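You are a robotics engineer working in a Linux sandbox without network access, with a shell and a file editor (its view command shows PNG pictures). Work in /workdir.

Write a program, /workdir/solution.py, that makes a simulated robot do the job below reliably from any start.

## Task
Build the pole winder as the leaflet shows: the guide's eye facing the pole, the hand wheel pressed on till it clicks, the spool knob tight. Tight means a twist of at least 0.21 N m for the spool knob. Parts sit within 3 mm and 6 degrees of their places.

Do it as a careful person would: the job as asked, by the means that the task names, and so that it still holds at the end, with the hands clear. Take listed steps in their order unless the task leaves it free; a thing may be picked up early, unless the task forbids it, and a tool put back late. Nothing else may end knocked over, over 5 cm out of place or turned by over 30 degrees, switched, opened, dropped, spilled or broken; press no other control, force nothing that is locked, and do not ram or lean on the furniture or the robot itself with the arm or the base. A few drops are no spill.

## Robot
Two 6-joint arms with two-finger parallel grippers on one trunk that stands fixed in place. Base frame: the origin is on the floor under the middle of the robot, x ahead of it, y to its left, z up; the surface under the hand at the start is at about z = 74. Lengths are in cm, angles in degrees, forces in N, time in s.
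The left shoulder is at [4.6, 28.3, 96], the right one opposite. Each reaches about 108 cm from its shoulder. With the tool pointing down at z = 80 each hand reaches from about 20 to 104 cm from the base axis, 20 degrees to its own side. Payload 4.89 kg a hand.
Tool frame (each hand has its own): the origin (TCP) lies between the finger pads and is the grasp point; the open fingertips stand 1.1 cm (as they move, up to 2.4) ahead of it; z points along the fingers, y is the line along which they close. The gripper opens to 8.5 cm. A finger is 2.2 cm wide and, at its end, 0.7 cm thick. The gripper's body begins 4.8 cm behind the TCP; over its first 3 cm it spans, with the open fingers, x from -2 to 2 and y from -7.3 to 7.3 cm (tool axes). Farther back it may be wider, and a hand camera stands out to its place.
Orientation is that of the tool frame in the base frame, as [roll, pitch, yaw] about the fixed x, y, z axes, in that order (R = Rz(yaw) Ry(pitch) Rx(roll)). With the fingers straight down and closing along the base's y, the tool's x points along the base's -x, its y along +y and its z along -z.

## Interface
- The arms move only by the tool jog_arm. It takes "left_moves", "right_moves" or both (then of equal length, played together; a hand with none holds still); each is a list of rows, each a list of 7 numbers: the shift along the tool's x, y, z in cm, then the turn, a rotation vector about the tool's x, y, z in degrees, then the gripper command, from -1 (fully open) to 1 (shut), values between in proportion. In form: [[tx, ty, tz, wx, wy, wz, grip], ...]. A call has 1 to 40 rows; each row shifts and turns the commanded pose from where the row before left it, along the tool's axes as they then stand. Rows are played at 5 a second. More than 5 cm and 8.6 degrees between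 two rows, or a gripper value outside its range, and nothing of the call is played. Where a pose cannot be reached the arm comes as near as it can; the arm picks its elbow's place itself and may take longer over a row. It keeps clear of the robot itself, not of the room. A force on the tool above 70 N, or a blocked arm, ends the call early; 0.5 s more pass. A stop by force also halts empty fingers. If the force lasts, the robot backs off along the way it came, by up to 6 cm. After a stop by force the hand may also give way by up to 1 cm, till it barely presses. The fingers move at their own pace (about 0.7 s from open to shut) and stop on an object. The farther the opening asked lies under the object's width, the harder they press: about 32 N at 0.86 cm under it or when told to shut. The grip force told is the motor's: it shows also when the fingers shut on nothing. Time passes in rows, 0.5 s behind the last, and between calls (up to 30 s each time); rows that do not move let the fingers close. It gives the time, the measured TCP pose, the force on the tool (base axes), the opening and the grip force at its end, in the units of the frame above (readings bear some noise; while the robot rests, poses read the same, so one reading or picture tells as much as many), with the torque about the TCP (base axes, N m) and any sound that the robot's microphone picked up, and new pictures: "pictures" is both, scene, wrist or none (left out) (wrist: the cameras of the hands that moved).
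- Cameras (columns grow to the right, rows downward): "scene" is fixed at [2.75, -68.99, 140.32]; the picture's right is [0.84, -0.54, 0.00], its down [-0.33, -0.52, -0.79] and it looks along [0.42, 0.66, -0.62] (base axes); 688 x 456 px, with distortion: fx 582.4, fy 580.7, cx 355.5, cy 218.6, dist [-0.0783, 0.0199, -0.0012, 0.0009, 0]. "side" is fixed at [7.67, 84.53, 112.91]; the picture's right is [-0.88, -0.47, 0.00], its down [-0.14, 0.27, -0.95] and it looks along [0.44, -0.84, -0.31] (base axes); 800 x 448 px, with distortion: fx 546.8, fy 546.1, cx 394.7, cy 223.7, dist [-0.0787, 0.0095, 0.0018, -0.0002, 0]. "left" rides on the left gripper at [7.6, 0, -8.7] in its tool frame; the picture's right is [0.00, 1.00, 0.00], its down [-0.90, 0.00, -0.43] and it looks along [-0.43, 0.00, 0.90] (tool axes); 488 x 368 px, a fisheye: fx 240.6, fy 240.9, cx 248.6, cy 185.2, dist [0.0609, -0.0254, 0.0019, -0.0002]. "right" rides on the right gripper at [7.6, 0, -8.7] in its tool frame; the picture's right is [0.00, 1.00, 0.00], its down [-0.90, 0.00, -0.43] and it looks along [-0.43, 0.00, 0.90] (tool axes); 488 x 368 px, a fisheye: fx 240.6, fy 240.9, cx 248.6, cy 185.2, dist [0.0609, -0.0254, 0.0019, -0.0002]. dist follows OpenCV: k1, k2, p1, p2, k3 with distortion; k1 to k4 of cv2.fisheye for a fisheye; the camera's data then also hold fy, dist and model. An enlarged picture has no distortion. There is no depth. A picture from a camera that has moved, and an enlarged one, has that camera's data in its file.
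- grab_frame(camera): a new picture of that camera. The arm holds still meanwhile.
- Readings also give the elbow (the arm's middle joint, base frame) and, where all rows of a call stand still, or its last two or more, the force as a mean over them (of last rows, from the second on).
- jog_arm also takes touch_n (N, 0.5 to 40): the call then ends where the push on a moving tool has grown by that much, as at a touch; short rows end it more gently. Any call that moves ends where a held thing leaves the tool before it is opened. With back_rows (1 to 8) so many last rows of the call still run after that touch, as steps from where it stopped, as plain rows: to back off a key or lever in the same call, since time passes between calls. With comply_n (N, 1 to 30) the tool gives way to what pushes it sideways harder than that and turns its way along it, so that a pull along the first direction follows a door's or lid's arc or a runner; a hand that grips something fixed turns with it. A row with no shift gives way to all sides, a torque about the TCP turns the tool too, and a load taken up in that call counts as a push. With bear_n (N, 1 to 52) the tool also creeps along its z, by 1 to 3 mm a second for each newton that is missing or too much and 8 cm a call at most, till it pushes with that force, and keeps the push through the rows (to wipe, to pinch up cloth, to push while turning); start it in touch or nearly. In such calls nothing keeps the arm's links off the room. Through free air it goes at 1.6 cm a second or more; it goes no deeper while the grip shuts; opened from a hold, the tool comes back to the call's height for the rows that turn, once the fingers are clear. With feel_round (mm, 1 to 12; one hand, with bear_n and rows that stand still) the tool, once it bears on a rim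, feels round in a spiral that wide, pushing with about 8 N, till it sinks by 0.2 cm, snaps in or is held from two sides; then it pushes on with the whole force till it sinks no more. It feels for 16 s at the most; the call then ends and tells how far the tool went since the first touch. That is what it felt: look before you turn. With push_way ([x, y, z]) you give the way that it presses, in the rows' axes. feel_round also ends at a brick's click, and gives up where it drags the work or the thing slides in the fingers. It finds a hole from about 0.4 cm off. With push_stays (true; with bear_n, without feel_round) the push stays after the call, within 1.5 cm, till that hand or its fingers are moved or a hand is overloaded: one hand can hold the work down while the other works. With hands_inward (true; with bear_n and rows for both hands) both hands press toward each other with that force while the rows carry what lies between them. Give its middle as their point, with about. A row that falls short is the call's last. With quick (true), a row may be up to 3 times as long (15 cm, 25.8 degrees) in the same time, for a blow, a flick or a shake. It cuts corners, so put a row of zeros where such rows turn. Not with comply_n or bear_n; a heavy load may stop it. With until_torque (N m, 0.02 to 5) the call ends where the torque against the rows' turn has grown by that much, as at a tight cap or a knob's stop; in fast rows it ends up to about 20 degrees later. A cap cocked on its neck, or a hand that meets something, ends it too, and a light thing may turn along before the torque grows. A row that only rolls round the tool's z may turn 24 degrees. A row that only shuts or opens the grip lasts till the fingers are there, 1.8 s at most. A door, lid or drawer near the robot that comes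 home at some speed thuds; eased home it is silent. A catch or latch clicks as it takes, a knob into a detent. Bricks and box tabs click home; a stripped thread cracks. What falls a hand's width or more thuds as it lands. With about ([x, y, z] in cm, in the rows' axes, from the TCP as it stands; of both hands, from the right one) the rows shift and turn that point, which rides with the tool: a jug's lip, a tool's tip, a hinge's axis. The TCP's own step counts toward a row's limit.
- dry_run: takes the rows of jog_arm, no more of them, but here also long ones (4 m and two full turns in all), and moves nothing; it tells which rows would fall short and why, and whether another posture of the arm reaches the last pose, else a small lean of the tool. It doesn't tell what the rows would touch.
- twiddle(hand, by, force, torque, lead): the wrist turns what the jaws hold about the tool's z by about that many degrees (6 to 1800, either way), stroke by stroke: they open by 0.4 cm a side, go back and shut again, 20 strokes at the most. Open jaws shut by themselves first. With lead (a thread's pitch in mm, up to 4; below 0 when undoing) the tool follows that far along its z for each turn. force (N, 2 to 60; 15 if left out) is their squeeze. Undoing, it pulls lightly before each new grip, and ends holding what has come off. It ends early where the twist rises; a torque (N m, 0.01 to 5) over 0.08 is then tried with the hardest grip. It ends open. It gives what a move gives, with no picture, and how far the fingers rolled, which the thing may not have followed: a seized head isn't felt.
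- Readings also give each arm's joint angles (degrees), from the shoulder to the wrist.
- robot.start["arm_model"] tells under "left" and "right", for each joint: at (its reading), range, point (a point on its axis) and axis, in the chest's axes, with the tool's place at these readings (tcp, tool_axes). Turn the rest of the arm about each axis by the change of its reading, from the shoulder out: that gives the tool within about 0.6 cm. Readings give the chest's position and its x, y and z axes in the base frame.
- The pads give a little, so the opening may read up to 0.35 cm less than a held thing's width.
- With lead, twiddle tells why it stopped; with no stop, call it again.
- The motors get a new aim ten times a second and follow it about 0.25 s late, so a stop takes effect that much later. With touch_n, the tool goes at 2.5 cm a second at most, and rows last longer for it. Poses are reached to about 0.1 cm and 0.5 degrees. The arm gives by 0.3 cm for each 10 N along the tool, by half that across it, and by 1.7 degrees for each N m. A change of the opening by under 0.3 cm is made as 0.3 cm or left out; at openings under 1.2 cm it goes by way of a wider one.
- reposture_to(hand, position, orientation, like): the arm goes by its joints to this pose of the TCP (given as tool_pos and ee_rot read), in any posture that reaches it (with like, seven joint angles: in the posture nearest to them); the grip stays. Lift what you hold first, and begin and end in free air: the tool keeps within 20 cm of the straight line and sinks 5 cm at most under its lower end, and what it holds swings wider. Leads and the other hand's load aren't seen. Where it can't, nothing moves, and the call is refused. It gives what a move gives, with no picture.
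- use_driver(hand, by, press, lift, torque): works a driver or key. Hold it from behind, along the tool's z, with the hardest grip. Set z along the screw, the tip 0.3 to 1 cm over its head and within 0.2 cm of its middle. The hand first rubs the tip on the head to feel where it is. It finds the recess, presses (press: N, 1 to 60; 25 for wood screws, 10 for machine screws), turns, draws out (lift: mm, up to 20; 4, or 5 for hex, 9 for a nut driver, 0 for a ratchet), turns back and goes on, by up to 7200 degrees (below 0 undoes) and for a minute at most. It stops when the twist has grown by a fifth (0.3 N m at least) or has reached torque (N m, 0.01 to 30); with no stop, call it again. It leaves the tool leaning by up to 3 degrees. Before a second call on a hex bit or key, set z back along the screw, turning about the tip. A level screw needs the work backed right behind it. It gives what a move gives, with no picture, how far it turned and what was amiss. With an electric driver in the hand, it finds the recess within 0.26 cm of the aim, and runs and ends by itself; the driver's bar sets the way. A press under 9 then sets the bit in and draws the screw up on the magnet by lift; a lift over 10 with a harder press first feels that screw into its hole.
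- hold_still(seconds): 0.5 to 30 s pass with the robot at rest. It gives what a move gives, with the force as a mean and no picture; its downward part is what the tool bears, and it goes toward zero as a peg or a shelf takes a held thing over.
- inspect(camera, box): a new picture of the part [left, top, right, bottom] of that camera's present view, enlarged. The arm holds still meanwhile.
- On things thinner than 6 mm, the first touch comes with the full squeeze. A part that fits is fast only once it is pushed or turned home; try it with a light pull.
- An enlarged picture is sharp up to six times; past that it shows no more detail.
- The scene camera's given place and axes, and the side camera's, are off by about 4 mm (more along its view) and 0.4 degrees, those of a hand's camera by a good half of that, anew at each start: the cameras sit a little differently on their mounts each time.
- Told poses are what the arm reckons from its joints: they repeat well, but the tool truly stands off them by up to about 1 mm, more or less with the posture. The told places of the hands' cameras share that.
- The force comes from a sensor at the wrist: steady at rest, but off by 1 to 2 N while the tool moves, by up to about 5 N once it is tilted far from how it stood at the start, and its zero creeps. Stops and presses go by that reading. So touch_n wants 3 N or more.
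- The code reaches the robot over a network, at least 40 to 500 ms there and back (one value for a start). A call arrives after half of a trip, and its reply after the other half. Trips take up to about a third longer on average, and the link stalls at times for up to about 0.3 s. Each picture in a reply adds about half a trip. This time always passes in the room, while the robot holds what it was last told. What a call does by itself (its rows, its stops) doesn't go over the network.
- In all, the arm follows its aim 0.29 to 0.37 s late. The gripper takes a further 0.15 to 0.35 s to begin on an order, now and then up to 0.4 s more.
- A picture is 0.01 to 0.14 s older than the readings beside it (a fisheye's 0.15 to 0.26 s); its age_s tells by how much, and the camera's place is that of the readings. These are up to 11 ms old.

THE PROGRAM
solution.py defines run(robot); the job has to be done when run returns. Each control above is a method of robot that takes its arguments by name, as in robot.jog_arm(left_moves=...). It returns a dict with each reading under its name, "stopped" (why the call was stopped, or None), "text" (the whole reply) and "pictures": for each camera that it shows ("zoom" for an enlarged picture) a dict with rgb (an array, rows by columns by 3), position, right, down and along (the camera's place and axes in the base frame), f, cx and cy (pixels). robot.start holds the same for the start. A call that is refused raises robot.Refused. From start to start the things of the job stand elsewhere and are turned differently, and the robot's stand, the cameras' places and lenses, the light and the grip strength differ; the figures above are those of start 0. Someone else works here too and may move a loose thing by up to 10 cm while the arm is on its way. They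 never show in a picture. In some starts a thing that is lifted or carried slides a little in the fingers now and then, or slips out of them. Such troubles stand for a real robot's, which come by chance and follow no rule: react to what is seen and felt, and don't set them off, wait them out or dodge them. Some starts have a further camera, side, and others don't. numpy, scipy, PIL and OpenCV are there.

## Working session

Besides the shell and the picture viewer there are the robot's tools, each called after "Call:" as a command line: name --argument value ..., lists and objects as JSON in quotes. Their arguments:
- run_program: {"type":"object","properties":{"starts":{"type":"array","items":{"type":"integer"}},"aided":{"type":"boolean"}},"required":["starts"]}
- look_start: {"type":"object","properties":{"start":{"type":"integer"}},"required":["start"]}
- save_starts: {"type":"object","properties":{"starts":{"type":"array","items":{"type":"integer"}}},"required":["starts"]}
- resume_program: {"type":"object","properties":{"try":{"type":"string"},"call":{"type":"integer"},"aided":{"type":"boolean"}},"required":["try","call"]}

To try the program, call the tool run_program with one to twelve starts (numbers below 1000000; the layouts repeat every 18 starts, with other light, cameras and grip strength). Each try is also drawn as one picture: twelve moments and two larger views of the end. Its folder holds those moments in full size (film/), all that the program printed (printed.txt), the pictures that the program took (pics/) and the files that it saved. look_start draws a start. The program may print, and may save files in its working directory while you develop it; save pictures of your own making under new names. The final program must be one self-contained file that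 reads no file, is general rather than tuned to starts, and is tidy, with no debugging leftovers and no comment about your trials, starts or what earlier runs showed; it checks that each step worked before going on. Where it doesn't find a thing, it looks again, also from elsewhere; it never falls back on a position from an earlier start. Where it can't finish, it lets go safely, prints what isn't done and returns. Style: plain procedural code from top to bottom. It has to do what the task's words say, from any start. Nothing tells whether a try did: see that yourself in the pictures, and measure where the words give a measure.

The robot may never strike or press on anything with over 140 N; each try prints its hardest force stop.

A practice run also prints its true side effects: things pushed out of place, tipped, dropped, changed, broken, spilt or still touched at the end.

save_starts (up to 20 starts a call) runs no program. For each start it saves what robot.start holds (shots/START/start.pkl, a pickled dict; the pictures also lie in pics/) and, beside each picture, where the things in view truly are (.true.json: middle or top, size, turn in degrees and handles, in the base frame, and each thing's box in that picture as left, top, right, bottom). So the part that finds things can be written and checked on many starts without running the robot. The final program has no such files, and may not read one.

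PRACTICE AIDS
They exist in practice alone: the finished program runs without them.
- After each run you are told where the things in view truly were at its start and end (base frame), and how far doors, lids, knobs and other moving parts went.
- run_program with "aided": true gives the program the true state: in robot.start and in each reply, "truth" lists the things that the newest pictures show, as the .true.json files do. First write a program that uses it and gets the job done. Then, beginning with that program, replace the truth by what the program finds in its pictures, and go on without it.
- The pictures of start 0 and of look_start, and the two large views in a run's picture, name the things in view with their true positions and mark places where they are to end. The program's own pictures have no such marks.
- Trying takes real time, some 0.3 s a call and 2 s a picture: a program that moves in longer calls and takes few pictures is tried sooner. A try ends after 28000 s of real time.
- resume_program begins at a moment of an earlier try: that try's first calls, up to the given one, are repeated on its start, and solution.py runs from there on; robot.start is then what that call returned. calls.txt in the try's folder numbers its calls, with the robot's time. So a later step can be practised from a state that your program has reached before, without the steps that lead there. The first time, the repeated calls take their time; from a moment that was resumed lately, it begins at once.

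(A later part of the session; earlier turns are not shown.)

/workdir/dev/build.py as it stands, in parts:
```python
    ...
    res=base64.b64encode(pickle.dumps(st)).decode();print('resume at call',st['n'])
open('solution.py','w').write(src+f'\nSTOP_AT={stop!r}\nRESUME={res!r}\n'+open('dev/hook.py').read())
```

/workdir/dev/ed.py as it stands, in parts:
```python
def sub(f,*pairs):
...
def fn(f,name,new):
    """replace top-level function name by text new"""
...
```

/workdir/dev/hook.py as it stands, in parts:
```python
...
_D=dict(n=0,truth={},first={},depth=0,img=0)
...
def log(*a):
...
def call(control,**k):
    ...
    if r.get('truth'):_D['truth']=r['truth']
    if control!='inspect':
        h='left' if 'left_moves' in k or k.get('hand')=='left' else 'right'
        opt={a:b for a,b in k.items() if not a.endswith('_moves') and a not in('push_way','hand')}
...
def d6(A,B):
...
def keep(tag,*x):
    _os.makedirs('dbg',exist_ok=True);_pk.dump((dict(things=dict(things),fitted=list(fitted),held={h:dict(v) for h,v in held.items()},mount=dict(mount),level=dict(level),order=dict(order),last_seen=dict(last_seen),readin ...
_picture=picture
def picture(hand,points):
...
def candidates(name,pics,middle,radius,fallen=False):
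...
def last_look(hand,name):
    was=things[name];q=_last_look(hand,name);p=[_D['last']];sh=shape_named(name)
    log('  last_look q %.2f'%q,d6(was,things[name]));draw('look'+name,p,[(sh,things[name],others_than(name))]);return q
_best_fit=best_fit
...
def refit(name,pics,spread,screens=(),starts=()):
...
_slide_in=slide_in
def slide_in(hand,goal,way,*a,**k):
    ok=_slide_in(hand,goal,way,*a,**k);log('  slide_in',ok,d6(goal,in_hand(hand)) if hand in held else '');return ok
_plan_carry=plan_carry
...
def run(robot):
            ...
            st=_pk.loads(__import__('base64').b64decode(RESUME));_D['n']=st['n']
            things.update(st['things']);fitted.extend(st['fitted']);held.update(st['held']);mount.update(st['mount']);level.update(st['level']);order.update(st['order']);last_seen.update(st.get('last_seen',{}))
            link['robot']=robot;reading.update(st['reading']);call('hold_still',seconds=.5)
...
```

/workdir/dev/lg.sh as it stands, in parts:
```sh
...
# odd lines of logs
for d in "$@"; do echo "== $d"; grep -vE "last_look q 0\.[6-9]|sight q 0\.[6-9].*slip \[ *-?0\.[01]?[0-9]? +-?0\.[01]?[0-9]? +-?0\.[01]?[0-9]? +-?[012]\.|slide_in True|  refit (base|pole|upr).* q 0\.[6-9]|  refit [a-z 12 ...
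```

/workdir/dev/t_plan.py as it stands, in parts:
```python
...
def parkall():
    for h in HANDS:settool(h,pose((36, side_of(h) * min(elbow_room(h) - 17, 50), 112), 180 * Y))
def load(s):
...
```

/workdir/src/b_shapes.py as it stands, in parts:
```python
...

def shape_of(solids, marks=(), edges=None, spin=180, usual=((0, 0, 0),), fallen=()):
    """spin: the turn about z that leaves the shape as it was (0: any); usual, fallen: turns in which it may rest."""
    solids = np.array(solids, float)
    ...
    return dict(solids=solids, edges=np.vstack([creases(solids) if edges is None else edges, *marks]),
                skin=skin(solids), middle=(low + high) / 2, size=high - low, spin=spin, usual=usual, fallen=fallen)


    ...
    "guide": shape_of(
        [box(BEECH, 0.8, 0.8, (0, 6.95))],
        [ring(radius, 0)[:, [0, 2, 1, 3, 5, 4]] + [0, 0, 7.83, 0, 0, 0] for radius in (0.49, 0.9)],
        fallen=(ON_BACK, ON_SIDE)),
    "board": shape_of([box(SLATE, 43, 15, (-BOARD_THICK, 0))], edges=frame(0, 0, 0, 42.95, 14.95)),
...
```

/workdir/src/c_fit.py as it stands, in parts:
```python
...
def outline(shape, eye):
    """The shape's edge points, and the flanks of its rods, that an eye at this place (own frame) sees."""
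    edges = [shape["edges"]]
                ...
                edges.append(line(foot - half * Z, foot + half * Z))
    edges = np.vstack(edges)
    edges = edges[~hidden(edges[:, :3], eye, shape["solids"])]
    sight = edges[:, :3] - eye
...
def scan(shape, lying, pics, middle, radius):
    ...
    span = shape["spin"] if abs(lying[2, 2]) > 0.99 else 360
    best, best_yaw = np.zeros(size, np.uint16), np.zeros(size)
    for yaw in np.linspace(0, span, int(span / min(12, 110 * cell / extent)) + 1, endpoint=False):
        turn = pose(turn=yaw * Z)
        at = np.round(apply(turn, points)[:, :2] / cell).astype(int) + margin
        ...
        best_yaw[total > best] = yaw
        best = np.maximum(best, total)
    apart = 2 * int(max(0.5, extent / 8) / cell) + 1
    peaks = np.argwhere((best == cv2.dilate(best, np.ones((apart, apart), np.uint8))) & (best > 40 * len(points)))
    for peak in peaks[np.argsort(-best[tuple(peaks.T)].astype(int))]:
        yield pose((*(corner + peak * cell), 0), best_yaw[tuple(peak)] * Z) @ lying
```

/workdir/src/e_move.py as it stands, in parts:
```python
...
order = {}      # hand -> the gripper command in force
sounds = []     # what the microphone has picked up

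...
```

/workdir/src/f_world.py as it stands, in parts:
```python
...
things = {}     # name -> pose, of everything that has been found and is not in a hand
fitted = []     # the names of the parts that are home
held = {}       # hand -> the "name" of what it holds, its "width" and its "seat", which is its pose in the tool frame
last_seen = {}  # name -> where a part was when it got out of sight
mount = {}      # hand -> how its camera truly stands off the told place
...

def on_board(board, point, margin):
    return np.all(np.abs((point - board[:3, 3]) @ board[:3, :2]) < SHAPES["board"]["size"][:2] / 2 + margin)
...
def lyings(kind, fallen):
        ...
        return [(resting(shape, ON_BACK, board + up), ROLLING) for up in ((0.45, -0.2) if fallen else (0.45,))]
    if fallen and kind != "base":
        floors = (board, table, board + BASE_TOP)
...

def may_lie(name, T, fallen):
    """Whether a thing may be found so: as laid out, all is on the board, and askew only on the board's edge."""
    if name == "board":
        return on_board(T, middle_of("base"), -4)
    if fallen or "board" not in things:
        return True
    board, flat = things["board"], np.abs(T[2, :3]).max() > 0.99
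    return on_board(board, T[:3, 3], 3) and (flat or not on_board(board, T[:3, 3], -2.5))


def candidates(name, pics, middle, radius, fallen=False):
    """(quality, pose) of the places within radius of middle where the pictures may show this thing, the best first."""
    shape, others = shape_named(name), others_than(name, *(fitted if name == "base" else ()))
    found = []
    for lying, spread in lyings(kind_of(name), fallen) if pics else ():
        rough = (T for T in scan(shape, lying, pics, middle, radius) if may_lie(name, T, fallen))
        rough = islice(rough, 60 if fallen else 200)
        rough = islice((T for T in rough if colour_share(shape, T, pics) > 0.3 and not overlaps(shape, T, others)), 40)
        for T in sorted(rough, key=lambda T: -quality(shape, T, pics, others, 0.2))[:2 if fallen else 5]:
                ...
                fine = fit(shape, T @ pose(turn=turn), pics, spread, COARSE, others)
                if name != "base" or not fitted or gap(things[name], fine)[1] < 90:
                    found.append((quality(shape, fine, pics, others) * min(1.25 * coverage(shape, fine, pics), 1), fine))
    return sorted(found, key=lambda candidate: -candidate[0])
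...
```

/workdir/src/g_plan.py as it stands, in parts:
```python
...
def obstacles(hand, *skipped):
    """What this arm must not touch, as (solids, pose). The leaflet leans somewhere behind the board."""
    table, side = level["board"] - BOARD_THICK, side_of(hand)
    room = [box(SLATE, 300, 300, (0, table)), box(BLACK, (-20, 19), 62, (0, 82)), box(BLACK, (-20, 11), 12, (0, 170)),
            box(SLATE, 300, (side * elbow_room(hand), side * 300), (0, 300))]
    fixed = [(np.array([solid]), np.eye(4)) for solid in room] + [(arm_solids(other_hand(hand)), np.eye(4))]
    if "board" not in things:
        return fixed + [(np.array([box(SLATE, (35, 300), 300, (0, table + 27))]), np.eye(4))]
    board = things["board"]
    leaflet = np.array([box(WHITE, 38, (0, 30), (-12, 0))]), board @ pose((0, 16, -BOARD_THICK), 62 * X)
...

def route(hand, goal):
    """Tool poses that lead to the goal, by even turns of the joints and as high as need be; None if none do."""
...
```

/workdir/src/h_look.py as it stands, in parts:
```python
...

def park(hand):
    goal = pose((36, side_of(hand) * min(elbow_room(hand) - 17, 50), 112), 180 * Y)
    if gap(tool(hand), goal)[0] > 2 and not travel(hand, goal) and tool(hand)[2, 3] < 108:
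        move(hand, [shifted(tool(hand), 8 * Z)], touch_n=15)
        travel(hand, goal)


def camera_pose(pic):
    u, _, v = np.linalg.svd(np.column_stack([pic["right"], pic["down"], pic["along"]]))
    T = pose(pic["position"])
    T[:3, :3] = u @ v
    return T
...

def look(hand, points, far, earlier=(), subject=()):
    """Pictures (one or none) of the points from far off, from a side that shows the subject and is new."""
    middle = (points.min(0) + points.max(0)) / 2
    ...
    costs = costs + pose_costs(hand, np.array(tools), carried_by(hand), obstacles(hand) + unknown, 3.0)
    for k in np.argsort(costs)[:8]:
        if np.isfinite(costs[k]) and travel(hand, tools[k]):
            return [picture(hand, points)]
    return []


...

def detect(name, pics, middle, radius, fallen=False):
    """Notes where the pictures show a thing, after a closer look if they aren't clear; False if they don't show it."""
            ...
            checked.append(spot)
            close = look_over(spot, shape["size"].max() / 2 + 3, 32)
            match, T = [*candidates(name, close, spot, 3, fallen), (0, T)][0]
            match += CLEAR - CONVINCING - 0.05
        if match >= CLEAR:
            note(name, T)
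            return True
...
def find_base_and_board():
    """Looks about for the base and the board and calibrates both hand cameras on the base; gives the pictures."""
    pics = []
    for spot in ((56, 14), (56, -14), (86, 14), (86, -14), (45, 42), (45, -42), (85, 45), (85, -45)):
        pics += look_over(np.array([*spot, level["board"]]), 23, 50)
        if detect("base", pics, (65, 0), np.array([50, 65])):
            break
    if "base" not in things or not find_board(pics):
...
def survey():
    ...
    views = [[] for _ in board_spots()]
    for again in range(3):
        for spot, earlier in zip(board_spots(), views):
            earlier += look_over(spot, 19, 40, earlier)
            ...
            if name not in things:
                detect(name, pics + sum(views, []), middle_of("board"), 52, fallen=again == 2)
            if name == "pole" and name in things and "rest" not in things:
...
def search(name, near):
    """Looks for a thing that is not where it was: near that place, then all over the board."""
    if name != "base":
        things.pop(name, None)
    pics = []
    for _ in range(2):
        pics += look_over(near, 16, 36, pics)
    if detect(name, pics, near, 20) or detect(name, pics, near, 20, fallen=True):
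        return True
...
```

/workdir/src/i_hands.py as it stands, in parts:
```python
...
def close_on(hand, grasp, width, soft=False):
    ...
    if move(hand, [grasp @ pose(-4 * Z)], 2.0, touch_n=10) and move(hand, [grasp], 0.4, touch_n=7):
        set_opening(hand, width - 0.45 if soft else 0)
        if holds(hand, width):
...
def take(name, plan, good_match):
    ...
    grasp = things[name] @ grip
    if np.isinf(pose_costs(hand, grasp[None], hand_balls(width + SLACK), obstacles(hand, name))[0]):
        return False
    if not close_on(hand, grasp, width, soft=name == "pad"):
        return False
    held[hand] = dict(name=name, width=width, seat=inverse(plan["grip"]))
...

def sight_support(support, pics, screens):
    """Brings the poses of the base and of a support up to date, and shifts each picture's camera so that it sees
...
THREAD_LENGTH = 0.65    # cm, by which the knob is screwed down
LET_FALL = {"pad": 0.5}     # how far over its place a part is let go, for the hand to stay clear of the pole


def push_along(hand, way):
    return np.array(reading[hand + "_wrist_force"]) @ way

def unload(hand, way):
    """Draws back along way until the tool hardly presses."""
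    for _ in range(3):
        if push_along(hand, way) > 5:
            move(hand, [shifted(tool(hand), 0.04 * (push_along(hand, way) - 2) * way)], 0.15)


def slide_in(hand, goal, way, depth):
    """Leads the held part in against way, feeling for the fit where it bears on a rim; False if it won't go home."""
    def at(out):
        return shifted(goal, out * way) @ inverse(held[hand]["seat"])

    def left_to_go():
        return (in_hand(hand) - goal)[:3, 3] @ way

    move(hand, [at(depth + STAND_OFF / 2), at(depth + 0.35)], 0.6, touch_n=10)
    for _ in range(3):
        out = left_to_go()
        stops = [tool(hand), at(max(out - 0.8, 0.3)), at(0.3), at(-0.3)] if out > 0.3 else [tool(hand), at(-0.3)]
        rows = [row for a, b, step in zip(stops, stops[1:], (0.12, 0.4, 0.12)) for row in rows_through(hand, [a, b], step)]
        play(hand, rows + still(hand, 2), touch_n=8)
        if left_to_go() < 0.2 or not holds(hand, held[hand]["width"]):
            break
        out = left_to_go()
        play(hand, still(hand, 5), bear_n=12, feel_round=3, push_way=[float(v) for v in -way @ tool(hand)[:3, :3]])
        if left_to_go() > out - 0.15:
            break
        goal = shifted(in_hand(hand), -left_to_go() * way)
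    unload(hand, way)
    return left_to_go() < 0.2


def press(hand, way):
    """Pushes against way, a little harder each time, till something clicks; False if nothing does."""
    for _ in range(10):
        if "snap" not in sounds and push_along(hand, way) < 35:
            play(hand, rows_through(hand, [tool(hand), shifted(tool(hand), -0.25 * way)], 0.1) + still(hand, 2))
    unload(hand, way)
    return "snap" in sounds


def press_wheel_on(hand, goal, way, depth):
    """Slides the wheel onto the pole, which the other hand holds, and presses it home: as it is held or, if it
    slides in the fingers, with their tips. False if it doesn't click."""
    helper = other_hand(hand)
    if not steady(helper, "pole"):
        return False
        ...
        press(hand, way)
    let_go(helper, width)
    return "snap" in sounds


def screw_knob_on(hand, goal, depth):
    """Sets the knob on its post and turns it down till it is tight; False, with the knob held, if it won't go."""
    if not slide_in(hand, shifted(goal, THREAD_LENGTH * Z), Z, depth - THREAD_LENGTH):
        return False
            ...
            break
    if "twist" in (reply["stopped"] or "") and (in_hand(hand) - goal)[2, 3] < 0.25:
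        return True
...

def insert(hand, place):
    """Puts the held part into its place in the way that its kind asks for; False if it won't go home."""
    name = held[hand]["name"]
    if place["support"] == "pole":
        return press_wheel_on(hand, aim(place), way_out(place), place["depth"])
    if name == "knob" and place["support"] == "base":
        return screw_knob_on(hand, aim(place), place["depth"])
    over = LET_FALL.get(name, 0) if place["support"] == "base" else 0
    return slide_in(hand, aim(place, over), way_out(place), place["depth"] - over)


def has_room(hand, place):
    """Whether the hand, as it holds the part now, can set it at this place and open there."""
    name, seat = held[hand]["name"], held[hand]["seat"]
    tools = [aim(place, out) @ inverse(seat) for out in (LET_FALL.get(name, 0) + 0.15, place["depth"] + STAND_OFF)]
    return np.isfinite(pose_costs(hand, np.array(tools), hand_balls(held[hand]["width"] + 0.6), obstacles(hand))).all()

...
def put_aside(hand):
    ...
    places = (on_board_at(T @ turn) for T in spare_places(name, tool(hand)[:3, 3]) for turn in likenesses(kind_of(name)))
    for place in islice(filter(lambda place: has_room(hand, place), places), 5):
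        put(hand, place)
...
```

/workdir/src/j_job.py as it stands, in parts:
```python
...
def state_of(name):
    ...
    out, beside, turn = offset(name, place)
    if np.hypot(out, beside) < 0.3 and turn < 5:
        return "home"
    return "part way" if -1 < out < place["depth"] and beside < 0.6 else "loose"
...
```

View /tmp/m.png

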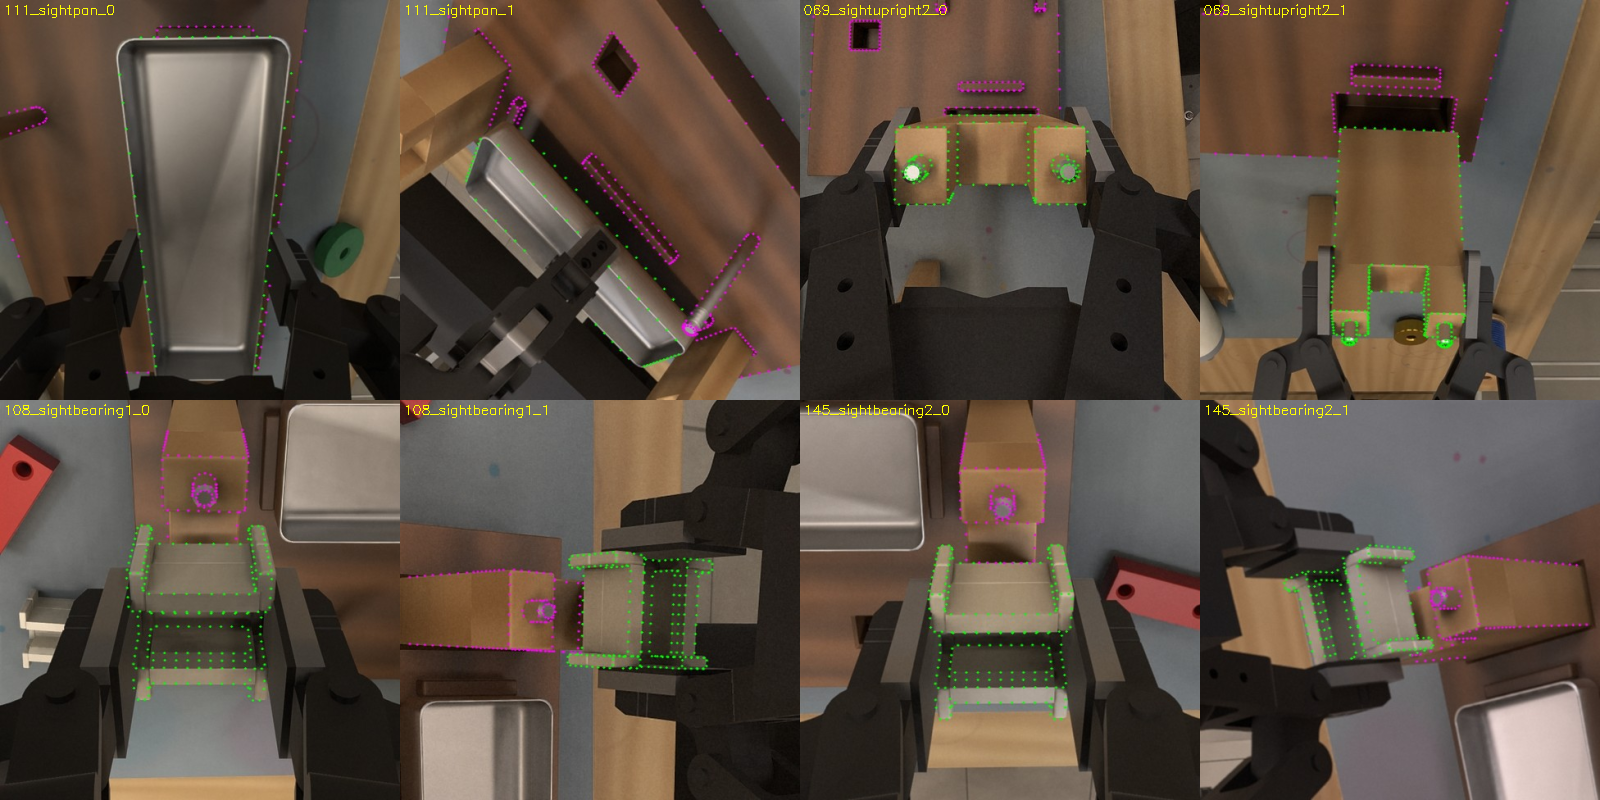

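```bash
cd /workdir
cat > /tmp/e.py <<'EOF'
import sys;sys.path.insert(0,'dev')
from ed import *
# --- shapes: wire
sub('b','''def shape_of(solids, marks=(), edges=None, spin=180, usual=((0, 0, 0),), fallen=()):
    """spin: the turn about z that leaves the shape as it was (0: any); usual, fallen: turns in which it may rest."""''',
'''def shape_of(solids, marks=(), edges=None, wire=None, spin=180, usual=((0, 0, 0),), fallen=()):
    """marks: further edges; wire: the middle line and radius of a bent wire; spin: the turn about z that leaves
    the shape as it was (0: any); usual, fallen: the turns in which it may rest."""''',
'''                skin=skin(solids), middle''','''                wire=wire, skin=skin(solids), middle''',
''', spin=spin, usual=usual, fallen=fallen)''',''', spin=spin,
                usual=usual, fallen=fallen)''',
'''        [box(BEECH, 0.8, 0.8, (0, 6.95))],
        [ring(radius, 0)[:, [0, 2, 1, 3, 5, 4]] + [0, 0, 7.83, 0, 0, 0] for radius in (0.49, 0.9)],
        fallen=(ON_BACK, ON_SIDE)),''','''        [box(BEECH, 0.8, 0.8, (0, 6.95))],
        wire=(ring(0.7, 0)[:, [0, 2, 1, 3, 5, 4]] + [0, 0, 7.83, 0, 0, 0], 0.2), fallen=(ON_BACK, ON_SIDE)),''')
sub('c','''    edges = np.vstack(edges)
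    edges = edges[~hidden(edges[:, :3], eye, shape["solids"])]''','''    if shape["wire"]:
        middle, radius = shape["wire"]
        aside = np.cross(middle[:, 3:], middle[:, :3] - eye)
        aside *= radius / np.linalg.norm(aside, axis=1, keepdims=True)
        edges += [middle + side * np.hstack([aside, 0 * aside]) for side in SIDES]
    edges = np.vstack(edges)
    edges = edges[~hidden(edges[:, :3], eye, shape["solids"])]''',
'''and the flanks of its rods, that''','''and the flanks of its rods and wires, that''',
'''    best, best_yaw = np.zeros(size, np.uint16), np.zeros(size)
    for yaw in np.linspace(0, span, int(span / min(12, 110 * cell / extent)) + 1, endpoint=False):
''','''    yaws = np.linspace(0, span, int(span / min(12, 110 * cell / extent)) + 1, endpoint=False)
    best, best_yaw, clutter = np.zeros(size, np.uint16), np.zeros(size), np.zeros(size, np.float32)
    for yaw in yaws:
''','''        best = np.maximum(best, total)
''','''        best = np.maximum(best, total)
        clutter += total
    merit = best - 0.5 * cv2.blur(clutter / len(yaws), (int(3 / cell),) * 2)
''','np.argsort(-best[tuple(peaks.T)].astype(int))','np.argsort(-merit[tuple(peaks.T)])')
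# --- world
sub('f','''fitted = []     # the names of the parts that are home
''','''fitted = []     # the names of the parts that are home
fastened = []   # the names of the parts that have clicked or come tight
''','''others_than(name, *(fitted if name == "base" else ()))''','others_than(name)',
'''                if name != "base" or not fitted or gap(things[name], fine)[1] < 90:
                    found.append(''','''                found.append(''','60 if fallen else 200','100 if fallen else 300','''others)), 40)''','''others)), 50)''')
fn('f','on_board','''
def is_over(name, T, point, margin=0.0):
    """Whether a point is over the base or the board, which lies at T."""
    return np.all(np.abs((point - T[:3, 3]) @ T[:3, :2]) < SHAPES[name]["size"][:2] / 2 + margin)


def floor_at(point):
    if is_over("base", things["base"], point):
        return level["board"] + BASE_TOP
    return level["board"] - (0 if is_over("board", things["board"], point) else BOARD_THICK)
''')
fn('f','may_lie','''
def may_lie(name, T, fallen):
    """Whether a thing may be found so. As laid out, all is on the board, and askew only on the board's edge;
    a fallen part rests on something before the leaflet."""
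    if "board" not in things:
        return name == "base" or is_over("board", T, middle_of("base"), -4)
    board, points = things["board"], apply(T, shape_named(name)["edges"][::5, :3])
    middle = points.mean(0)
    if fallen:
        rests = name == "pole" or abs(points[:, 2].min() - floor_at(middle)) < 1.2
        return rests and apply(inverse(board), middle)[1] < 19
    is_level = np.abs(T[2, :3]).max() > 0.99
    return is_over("board", board, middle, 3) and (is_level or not is_over("board", board, middle, -2.5))
''')
sub('f','if fallen and kind != "base":','if fallen:')
# --- planning
fn('g','elbow_room','''
def side_wall(hand):
    """How far out to its side an arm may go: a little past the board's end, for furniture may stand beyond."""
    side, board = side_of(hand), things.get("board", pose(turn=-90 * Z))
    shoulder = apply(inverse(board), SHOULDER * [1, side, 1])
    limit = max(SHAPES["board"]["size"][0] / 2 + 19, 17 - side * shoulder[0])
    return np.array([box(SLATE, (-side * limit, -side * 300), 300, 300)]), board
''')
sub('g','''    table, side = level["board"] - BOARD_THICK, side_of(hand)
''','''    table = level["board"] - BOARD_THICK
''',''',
            box(SLATE, 300, (side * elbow_room(hand), side * 300), (0, 300))]
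    fixed = [(np.array([solid]), np.eye(4)) for solid in room] + [(arm_solids(other_hand(hand)), np.eye(4))]
''',''']
    fixed = [(np.array([solid]), np.eye(4)) for solid in room]
    fixed += [side_wall(hand), (arm_solids(other_hand(hand)), np.eye(4))]
''','''def route(hand, goal):''','''def has_room(hand, tools, width, *skipped):
    """Whether the hand, opened so far, would touch nothing in any of these poses."""
    tight = hand_balls(width) * [1, 1, 1, 0.85]
    return np.isfinite(pose_costs(hand, np.array(tools), tight, obstacles(hand, *skipped))).all()


def route(hand, goal):''')
fn('h','park','''
def park(hand):
    """Takes a hand up and out to its side."""
    spots = [(34, side_of(hand) * y, 112) for y in (50, 46, 42, 38, 34, 30)]
    goals = np.array([pose(spot, 180 * Y) for spot in spots])
    costs = pose_costs(hand, goals, carried_by(hand), obstacles(hand)) + 0.5 * np.arange(len(goals))
    goal = goals[np.argmin(costs)]
    if gap(tool(hand), goal)[0] > 5 and not travel(hand, goal) and tool(hand)[2, 3] < 108:
        move(hand, [shifted(tool(hand), 8 * Z)], touch_n=15)
        travel(hand, goal)
''')
sub('h','''            close = look_over(spot, shape["size"].max() / 2 + 3, 32)
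            match, T = [*candidates(name, close, spot, 3, fallen), (0, T)][0]
            match += CLEAR - CONVINCING - 0.05
        if match >= CLEAR:
''','''            match, T = [*candidates(name, two_looks(spot, shape["size"].max() / 2 + 3, 32), spot, 3, fallen), (0, T)][0]
            match += 0.1
        if match >= CLEAR:
''','''def detect(''','''def two_looks(spot, radius, far):
    first = look_over(spot, radius, far)
    return first + look_over(spot, radius, far, first)


def detect(''','''    for again in range(3):
        for spot''','''    for _ in range(3):
        for spot''',', middle_of("board"), 52, fallen=again == 2)',', middle_of("board"), 52)',
'''    if name != "base":
        things.pop(name, None)
    pics = []
    for _ in range(2):
        pics += look_over(near, 16, 36, pics)
''','''    things.pop(name, None)
    pics = two_looks(near, 16, 36)
''','''"""Looks for a thing that is not''','''"""Looks for a part that is not''')
# --- hands
sub('i','''    if np.isinf(pose_costs(hand, grasp[None], hand_balls(width + SLACK), obstacles(hand, name))[0]):
        return False
    if not close_on(hand, grasp, width, soft=name == "pad"):
''','''    if not has_room(hand, [grasp], width + SLACK, name) or not close_on(hand, grasp, width, soft=name == "pad"):
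''','width - 0.45 if soft','width - 0.5 if soft','LET_FALL = {"pad": 0.5} ','LET_FALL = {"pad": 2.0} ')
fn('i','sight_support','''
def pictures_of(points, hands):
    """Pictures of the points from where these hands are, and last a wide one of the base."""
    return [picture(hand, points) for hand in hands] + [picture(hands[-1], points_of("base", things["base"]))]


def sight_support(support, pics, screens):
    """Brings the poses of the base and of a support up to date, and shifts each picture's camera so that it sees
    the support just there; False if the base doesn't show."""
    if support == "board":
        return True
    base = things["base"]
    moved = scan(SHAPES["base"], pose(base[2, 3] * Z), pics[-1:], base[:3, 3], 11)
    starts = [min(T, T @ pose(turn=180 * Z), key=lambda T: gap(T, base)[1]) for T in islice(moved, 2)]
    if not refit("base", pics, STANDING, screens, starts):
        return False
    if support != "base":
        play_ends = [things[support] @ pose(s * 0.4 * Z) for s in SIDES if support == "pole"]
        refit(support, pics, (0.15, 0.15, 0.01, 0.02, 0.02, 0.02), screens, play_ends)
    for pic in pics:
        seen = fit(shape_named(support), things[support], [pic], (0.1,) * 3 + (0.01,) * 3, FINE,
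                   [*others_than(support), *screens])
        pic["T"] = things[support] @ inverse(seen) @ pic["T"]
    return True
''')
fn('i','push_along','''
def load(hand):
    """The force on the tool that comes of its touching something."""
    return np.array(reading[hand + "_wrist_force"]) - tare[hand]
''')
fn('i','unload','''
def unload(hand, way):
    """Draws back along way until the tool hardly presses."""
    for _ in range(3):
        if load(hand) @ way > 4:
            move(hand, [shifted(tool(hand), 0.035 * (load(hand) @ way - 1) * way)], 0.15)
''')
fn('i','slide_in','''
def slide_in(hand, goal, way, depth):
    """Leads the held part in against way; False if it won't go home. Where it binds, the hand gives way to the side;
    where it bears on the rim, the hand feels round for the fit."""
    def at(out):
        return shifted(goal, out * way) @ inverse(held[hand]["seat"])

    def left_to_go():
        return (in_hand(hand) - goal)[:3, 3] @ way

    def is_over_with():
        return left_to_go() < 0.15 or not holds(hand, held[hand]["width"])

    move(hand, [at(depth + STAND_OFF / 2), at(depth + 0.35)], 0.6, touch_n=10)
    for _ in range(4):
        out = left_to_go()
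        stops = [tool(hand), at(max(out - 0.8, 0.3)), at(0.3), at(-0.3)] if out > 0.3 else [tool(hand), at(-0.3)]
        rows = [row for a, b, step in zip(stops, stops[1:], (0.12, 0.4, 0.12)) for row in rows_through(hand, [a, b], step)]
        play(hand, rows + still(hand, 2), touch_n=8)
        out = left_to_go()
        for _ in range(8):
            if is_over_with() or load(hand) @ way > 12 or left_to_go() < out - 0.5:
                break
            aside = load(hand) - (load(hand) @ way) * way
            move(hand, [shifted(tool(hand), 0.02 * aside * (np.linalg.norm(aside) > 1.5) - 0.15 * way)], 0.1)
        if is_over_with():
            break
        if left_to_go() > out - 0.2:
            if left_to_go() < 0.45:
                break
            unload(hand, way)
            play(hand, still(hand, 5), bear_n=12, feel_round=3, push_way=[float(v) for v in -way @ tool(hand)[:3, :3]])
            if left_to_go() > out - 0.2:
                break
        goal = shifted(in_hand(hand), -left_to_go() * way)
    is_home = left_to_go() < 0.45
    unload(hand, way)
    return is_home
''')
sub('i','push_along(hand, way) < 35','load(hand) @ way < 35','''    let_go(helper, width)
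    return "snap" in sounds
''','''    let_go(helper, width)
    return "snap" in sounds
''')
fn('i','insert','''
def insert(hand, place):
    """Puts the held part into its place in the way that its kind asks for; False if it won't go home."""
    name, depth = held[hand]["name"], place["depth"]
    tare[hand] = np.array(reading[hand + "_wrist_force"])
    if place["support"] == "board":
        for out, step in ((0.8, 0.5), (-0.3, 0.12)):
            move(hand, [aim(place, out) @ inverse(held[hand]["seat"])], step, touch_n=5)
        return True
    if name not in ("wheel", "knob"):
        over = LET_FALL.get(name, 0)
        return slide_in(hand, aim(place, over), way_out(place), depth - over)
    if (press_wheel_on if name == "wheel" else screw_knob_on)(hand, aim(place), way_out(place), depth):
        fastened.append(name)
    return name in fastened
''')
sub('i','def screw_knob_on(hand, goal, depth):','def screw_knob_on(hand, goal, way, depth):','shifted(goal, THREAD_LENGTH * Z), Z, depth','shifted(goal, THREAD_LENGTH * way), way, depth',
'(in_hand(hand) - goal)[2, 3] < 0.25','(in_hand(hand) - goal)[:3, 3] @ way < 0.25')
fn('i','has_room','''
def can_set_at(hand, place):
    """Whether the hand, as it holds the part now, can set it at this place and open there."""
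    over = 0 if place["support"] == "board" else LET_FALL.get(held[hand]["name"], 0)
    tools = [aim(place, out) @ inverse(held[hand]["seat"]) for out in (over + 0.1, place["depth"] + STAND_OFF)]
    return has_room(hand, tools, held[hand]["width"] + 0.8)
''')
fn('i','put','''
def go_before(hand, place):
    """Brings the held part to where it waits before its place; False if it doesn't get there."""
    goal = aim(place, place["depth"] + STAND_OFF) @ inverse(held[hand]["seat"])
    along, aside = np.split((goal - tool(hand))[:3, 3] @ things[place["support"]][:3, [2, 0, 1]], [1])
    if np.linalg.norm(aside) < 1.5 and along > -1 and gap(tool(hand), goal)[1] < 15:
        return move(hand, [goal], 0.5, touch_n=15)
    return travel(hand, goal)


def put(hand, place):
    """Carries the held part to its place, puts it in and lets go; False if it is still held, was lost or isn't seen."""
    name, width, helper = held[hand]["name"], held[hand]["width"], other_hand(hand)
    views = []
    for _ in range(5):
        arrived = go_before(hand, place)
        if has_lost(hand):
            return False
        if not arrived:
            park(helper)
            continue
        meant = aim(place)
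        site = np.vstack([points_of(name, meant, 1.5), points_of(name, in_hand(hand), 1.0)])
        hands = [hand]
        if take_view(helper, site, 30, [dict(T=tool(hand) @ CAMERA), *views], points_of(name, in_hand(hand))):
            hands.append(helper)
        pics = pictures_of(site, hands)
        views.append(pics[-1])
        if not sight_support(place["support"], pics, [(shape_named(name)["solids"], in_hand(hand))]):
            continue
        sight_held(hand, pics)
        if gap(aim(place), meant)[0] > 1.5:
            continue
        if not can_set_at(hand, place):
            park(helper)
            hands = [hand]
        if has_lost(hand) or not can_set_at(hand, place):
            return False
        if insert(hand, place) or hand not in held or not holds(hand, width):
            let_go(hand, width)
            last_seen[name] = aim(place)[:3, 3]
            return sight_placed(name, place, pictures_of(points_of(name, aim(place), 2.0), hands))
    go_before(hand, place)
    return False
''')
sub('i','lambda place: has_room(hand, place)','lambda place: can_set_at(hand, place)')
sub('h','''def look(hand, points, far, earlier=(), subject=()):
    """Pictures (one or none) of the points from far off, from a side that shows the subject and is new."""''','''def take_view(hand, points, far, earlier=(), subject=()):
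    """Aims the hand's camera at the points from far off, from a new side that shows the subject; False if it can't.
    Without a subject the hand stays higher than any loose part."""''',
'''    for k in np.argsort(costs)[:8]:
        if np.isfinite(costs[k]) and travel(hand, tools[k]):
            return [picture(hand, points)]
    return []
''','''    return any(travel(hand, tools[k]) for k in np.argsort(costs)[:8] if np.isfinite(costs[k]))


def look(hand, points, far, earlier=()):
    """Pictures (one or none) of the points from a new side."""
    return [picture(hand, points)] if take_view(hand, points, far, earlier) else []
''')
sub('e','''sounds = [] ''','''tare = {}       # hand -> the force that it read before it touched anything
sounds = [] ''')
sub('j','''        pics = []
        for _ in range(2):
            pics += look_over(aim(place)[:3, 3], max(shape_named(name)["size"].max() / 2, 6), 30, pics)
        if sight_placed(name, place, pics):
''','''        pics = two_looks(aim(place)[:3, 3], max(shape_named(name)["size"].max() / 2, 6), 30)
        pics += look_over(middle_of("base"), 17, 36)
        if sight_placed(name, place, pics):
''','''    if np.hypot(out, beside) < 0.3 and turn < 5:
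''','''    if np.hypot(out, beside) < (0.8 if name in fastened else 0.3) and turn < 5:
''')
sub('dev/t_plan.py','min(elbow_room(h) - 17, 50)','44')
sub('dev/hook.py',"last_seen=dict(last_seen),","last_seen=dict(last_seen),fastened=list(fastened),","last_seen.update(st.get('last_seen',{}))","last_seen.update(st.get('last_seen',{}));fastened.extend(st.get('fastened',[]))",
'''    ok=_slide_in(hand,goal,way,*a,**k);log('  slide_in',ok,''','''    _D['sl']=(hand,goal,way);_D['tr']=[];ok=_slide_in(hand,goal,way,*a,**k);_D['sl']=None
    if len(_D['tr'])>3 or not ok:log('   trace',*_D['tr'][1:])
    log('  slide_in',ok,''',
'''    if control!='inspect':
''','''    if _D.get('sl') and _D['sl'][0] in held:
        h,g,w=_D['sl'];f=load(h);_D['tr'].append('%.2f:%.0f/%.0f'%((in_hand(h)-g)[:3,3]@w,f@w,np.linalg.norm(f-(f@w)*w)))
    if control!='inspect':
''')
EOF
python /tmp/e.py; python dev/build.py dev; cat > /tmp/t.py <<'EOF'
exec(open('dev/off.py').read())
ims=[]
for f in ['runs/019_start45/dbg/430_sightguide.pkl','runs/019_start45/dbg/461_sightguide.pkl',glob.glob('runs/019_start41/dbg/*sightguide.pkl')[0]]:
    hand,pics=restore(f);was=held[hand]['seat'];sight_held(hand,pics);print(d6(was,held[hand]['seat']),quality(SHAPES['guide'],in_hand(hand),pics,others_than()))
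    ims+=[overlay(p,[(SHAPES['guide'],in_hand(hand),others_than())]) for p in pics]
show(ims,3,440)
EOF
python /tmp/t.py
```

```text
[-0.19  0.04  0.07 -0.05  0.84  0.  ] 0.7898891317391901
[ 0.13  0.16  0.19 -0.03 -0.65  0.01] 0.8348720836400558
[ 0.01 -0.06  0.13 -0.03 -0.31  0.03] 0.8490483154281225
```

View /tmp/m.png

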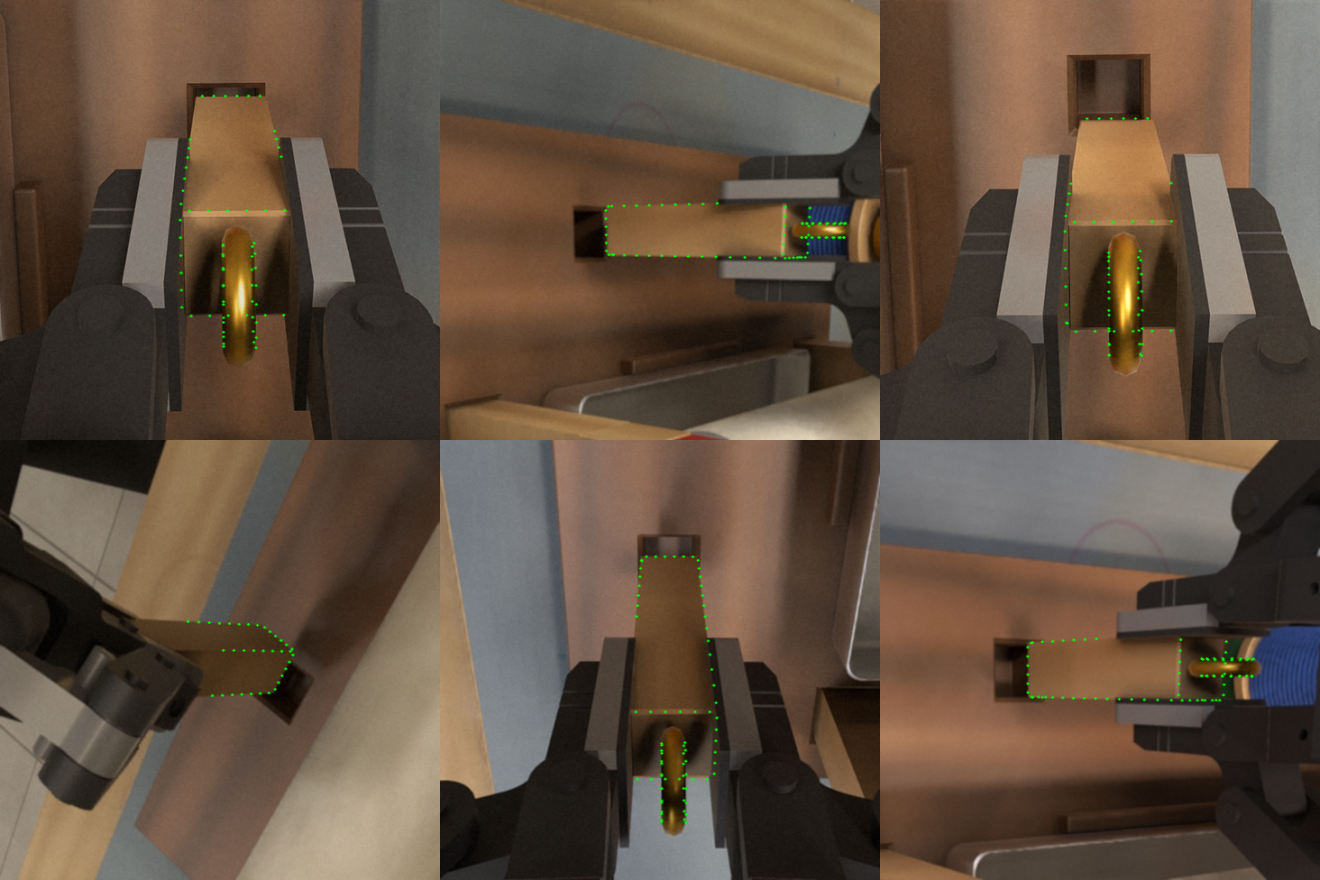

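```bash
cd /workdir && wc -l src/*.py solution.py && ls dev runs
```

```text
    58 src/a_head.py
   161 src/b_shapes.py
   276 src/c_fit.py
    86 src/d_arm.py
    74 src/e_move.py
   128 src/f_world.py
   225 src/g_plan.py
   197 src/h_look.py
   347 src/i_hands.py
    98 src/j_job.py
  1787 solution.py
  3437 total
dev:
build.py
data.py
e1.py
e2.py
e3.py
e4.py
ed.py
fitdims.py
geo.py
hook.py
lay
layouts.py
lg.sh
mont.py
off.py
shapes0.py
t_plan.py
t_survey.py
xlib.py

runs:
002_start0
003_start0
004_start0
005_start0
006_start0
007_start0
008_start16
008_start3
008_start9
009_start1
009_start10
009_start13
009_start15
009_start17
009_start2
009_start25
009_start32
009_start5
010_start0
011_start0
012_start0
012_start16
012_start3
013_start0
014_start0
015_start0
016_start0
017_start0
018_start0
019_start38
019_start39
019_start41
019_start43
019_start45
019_start52
```

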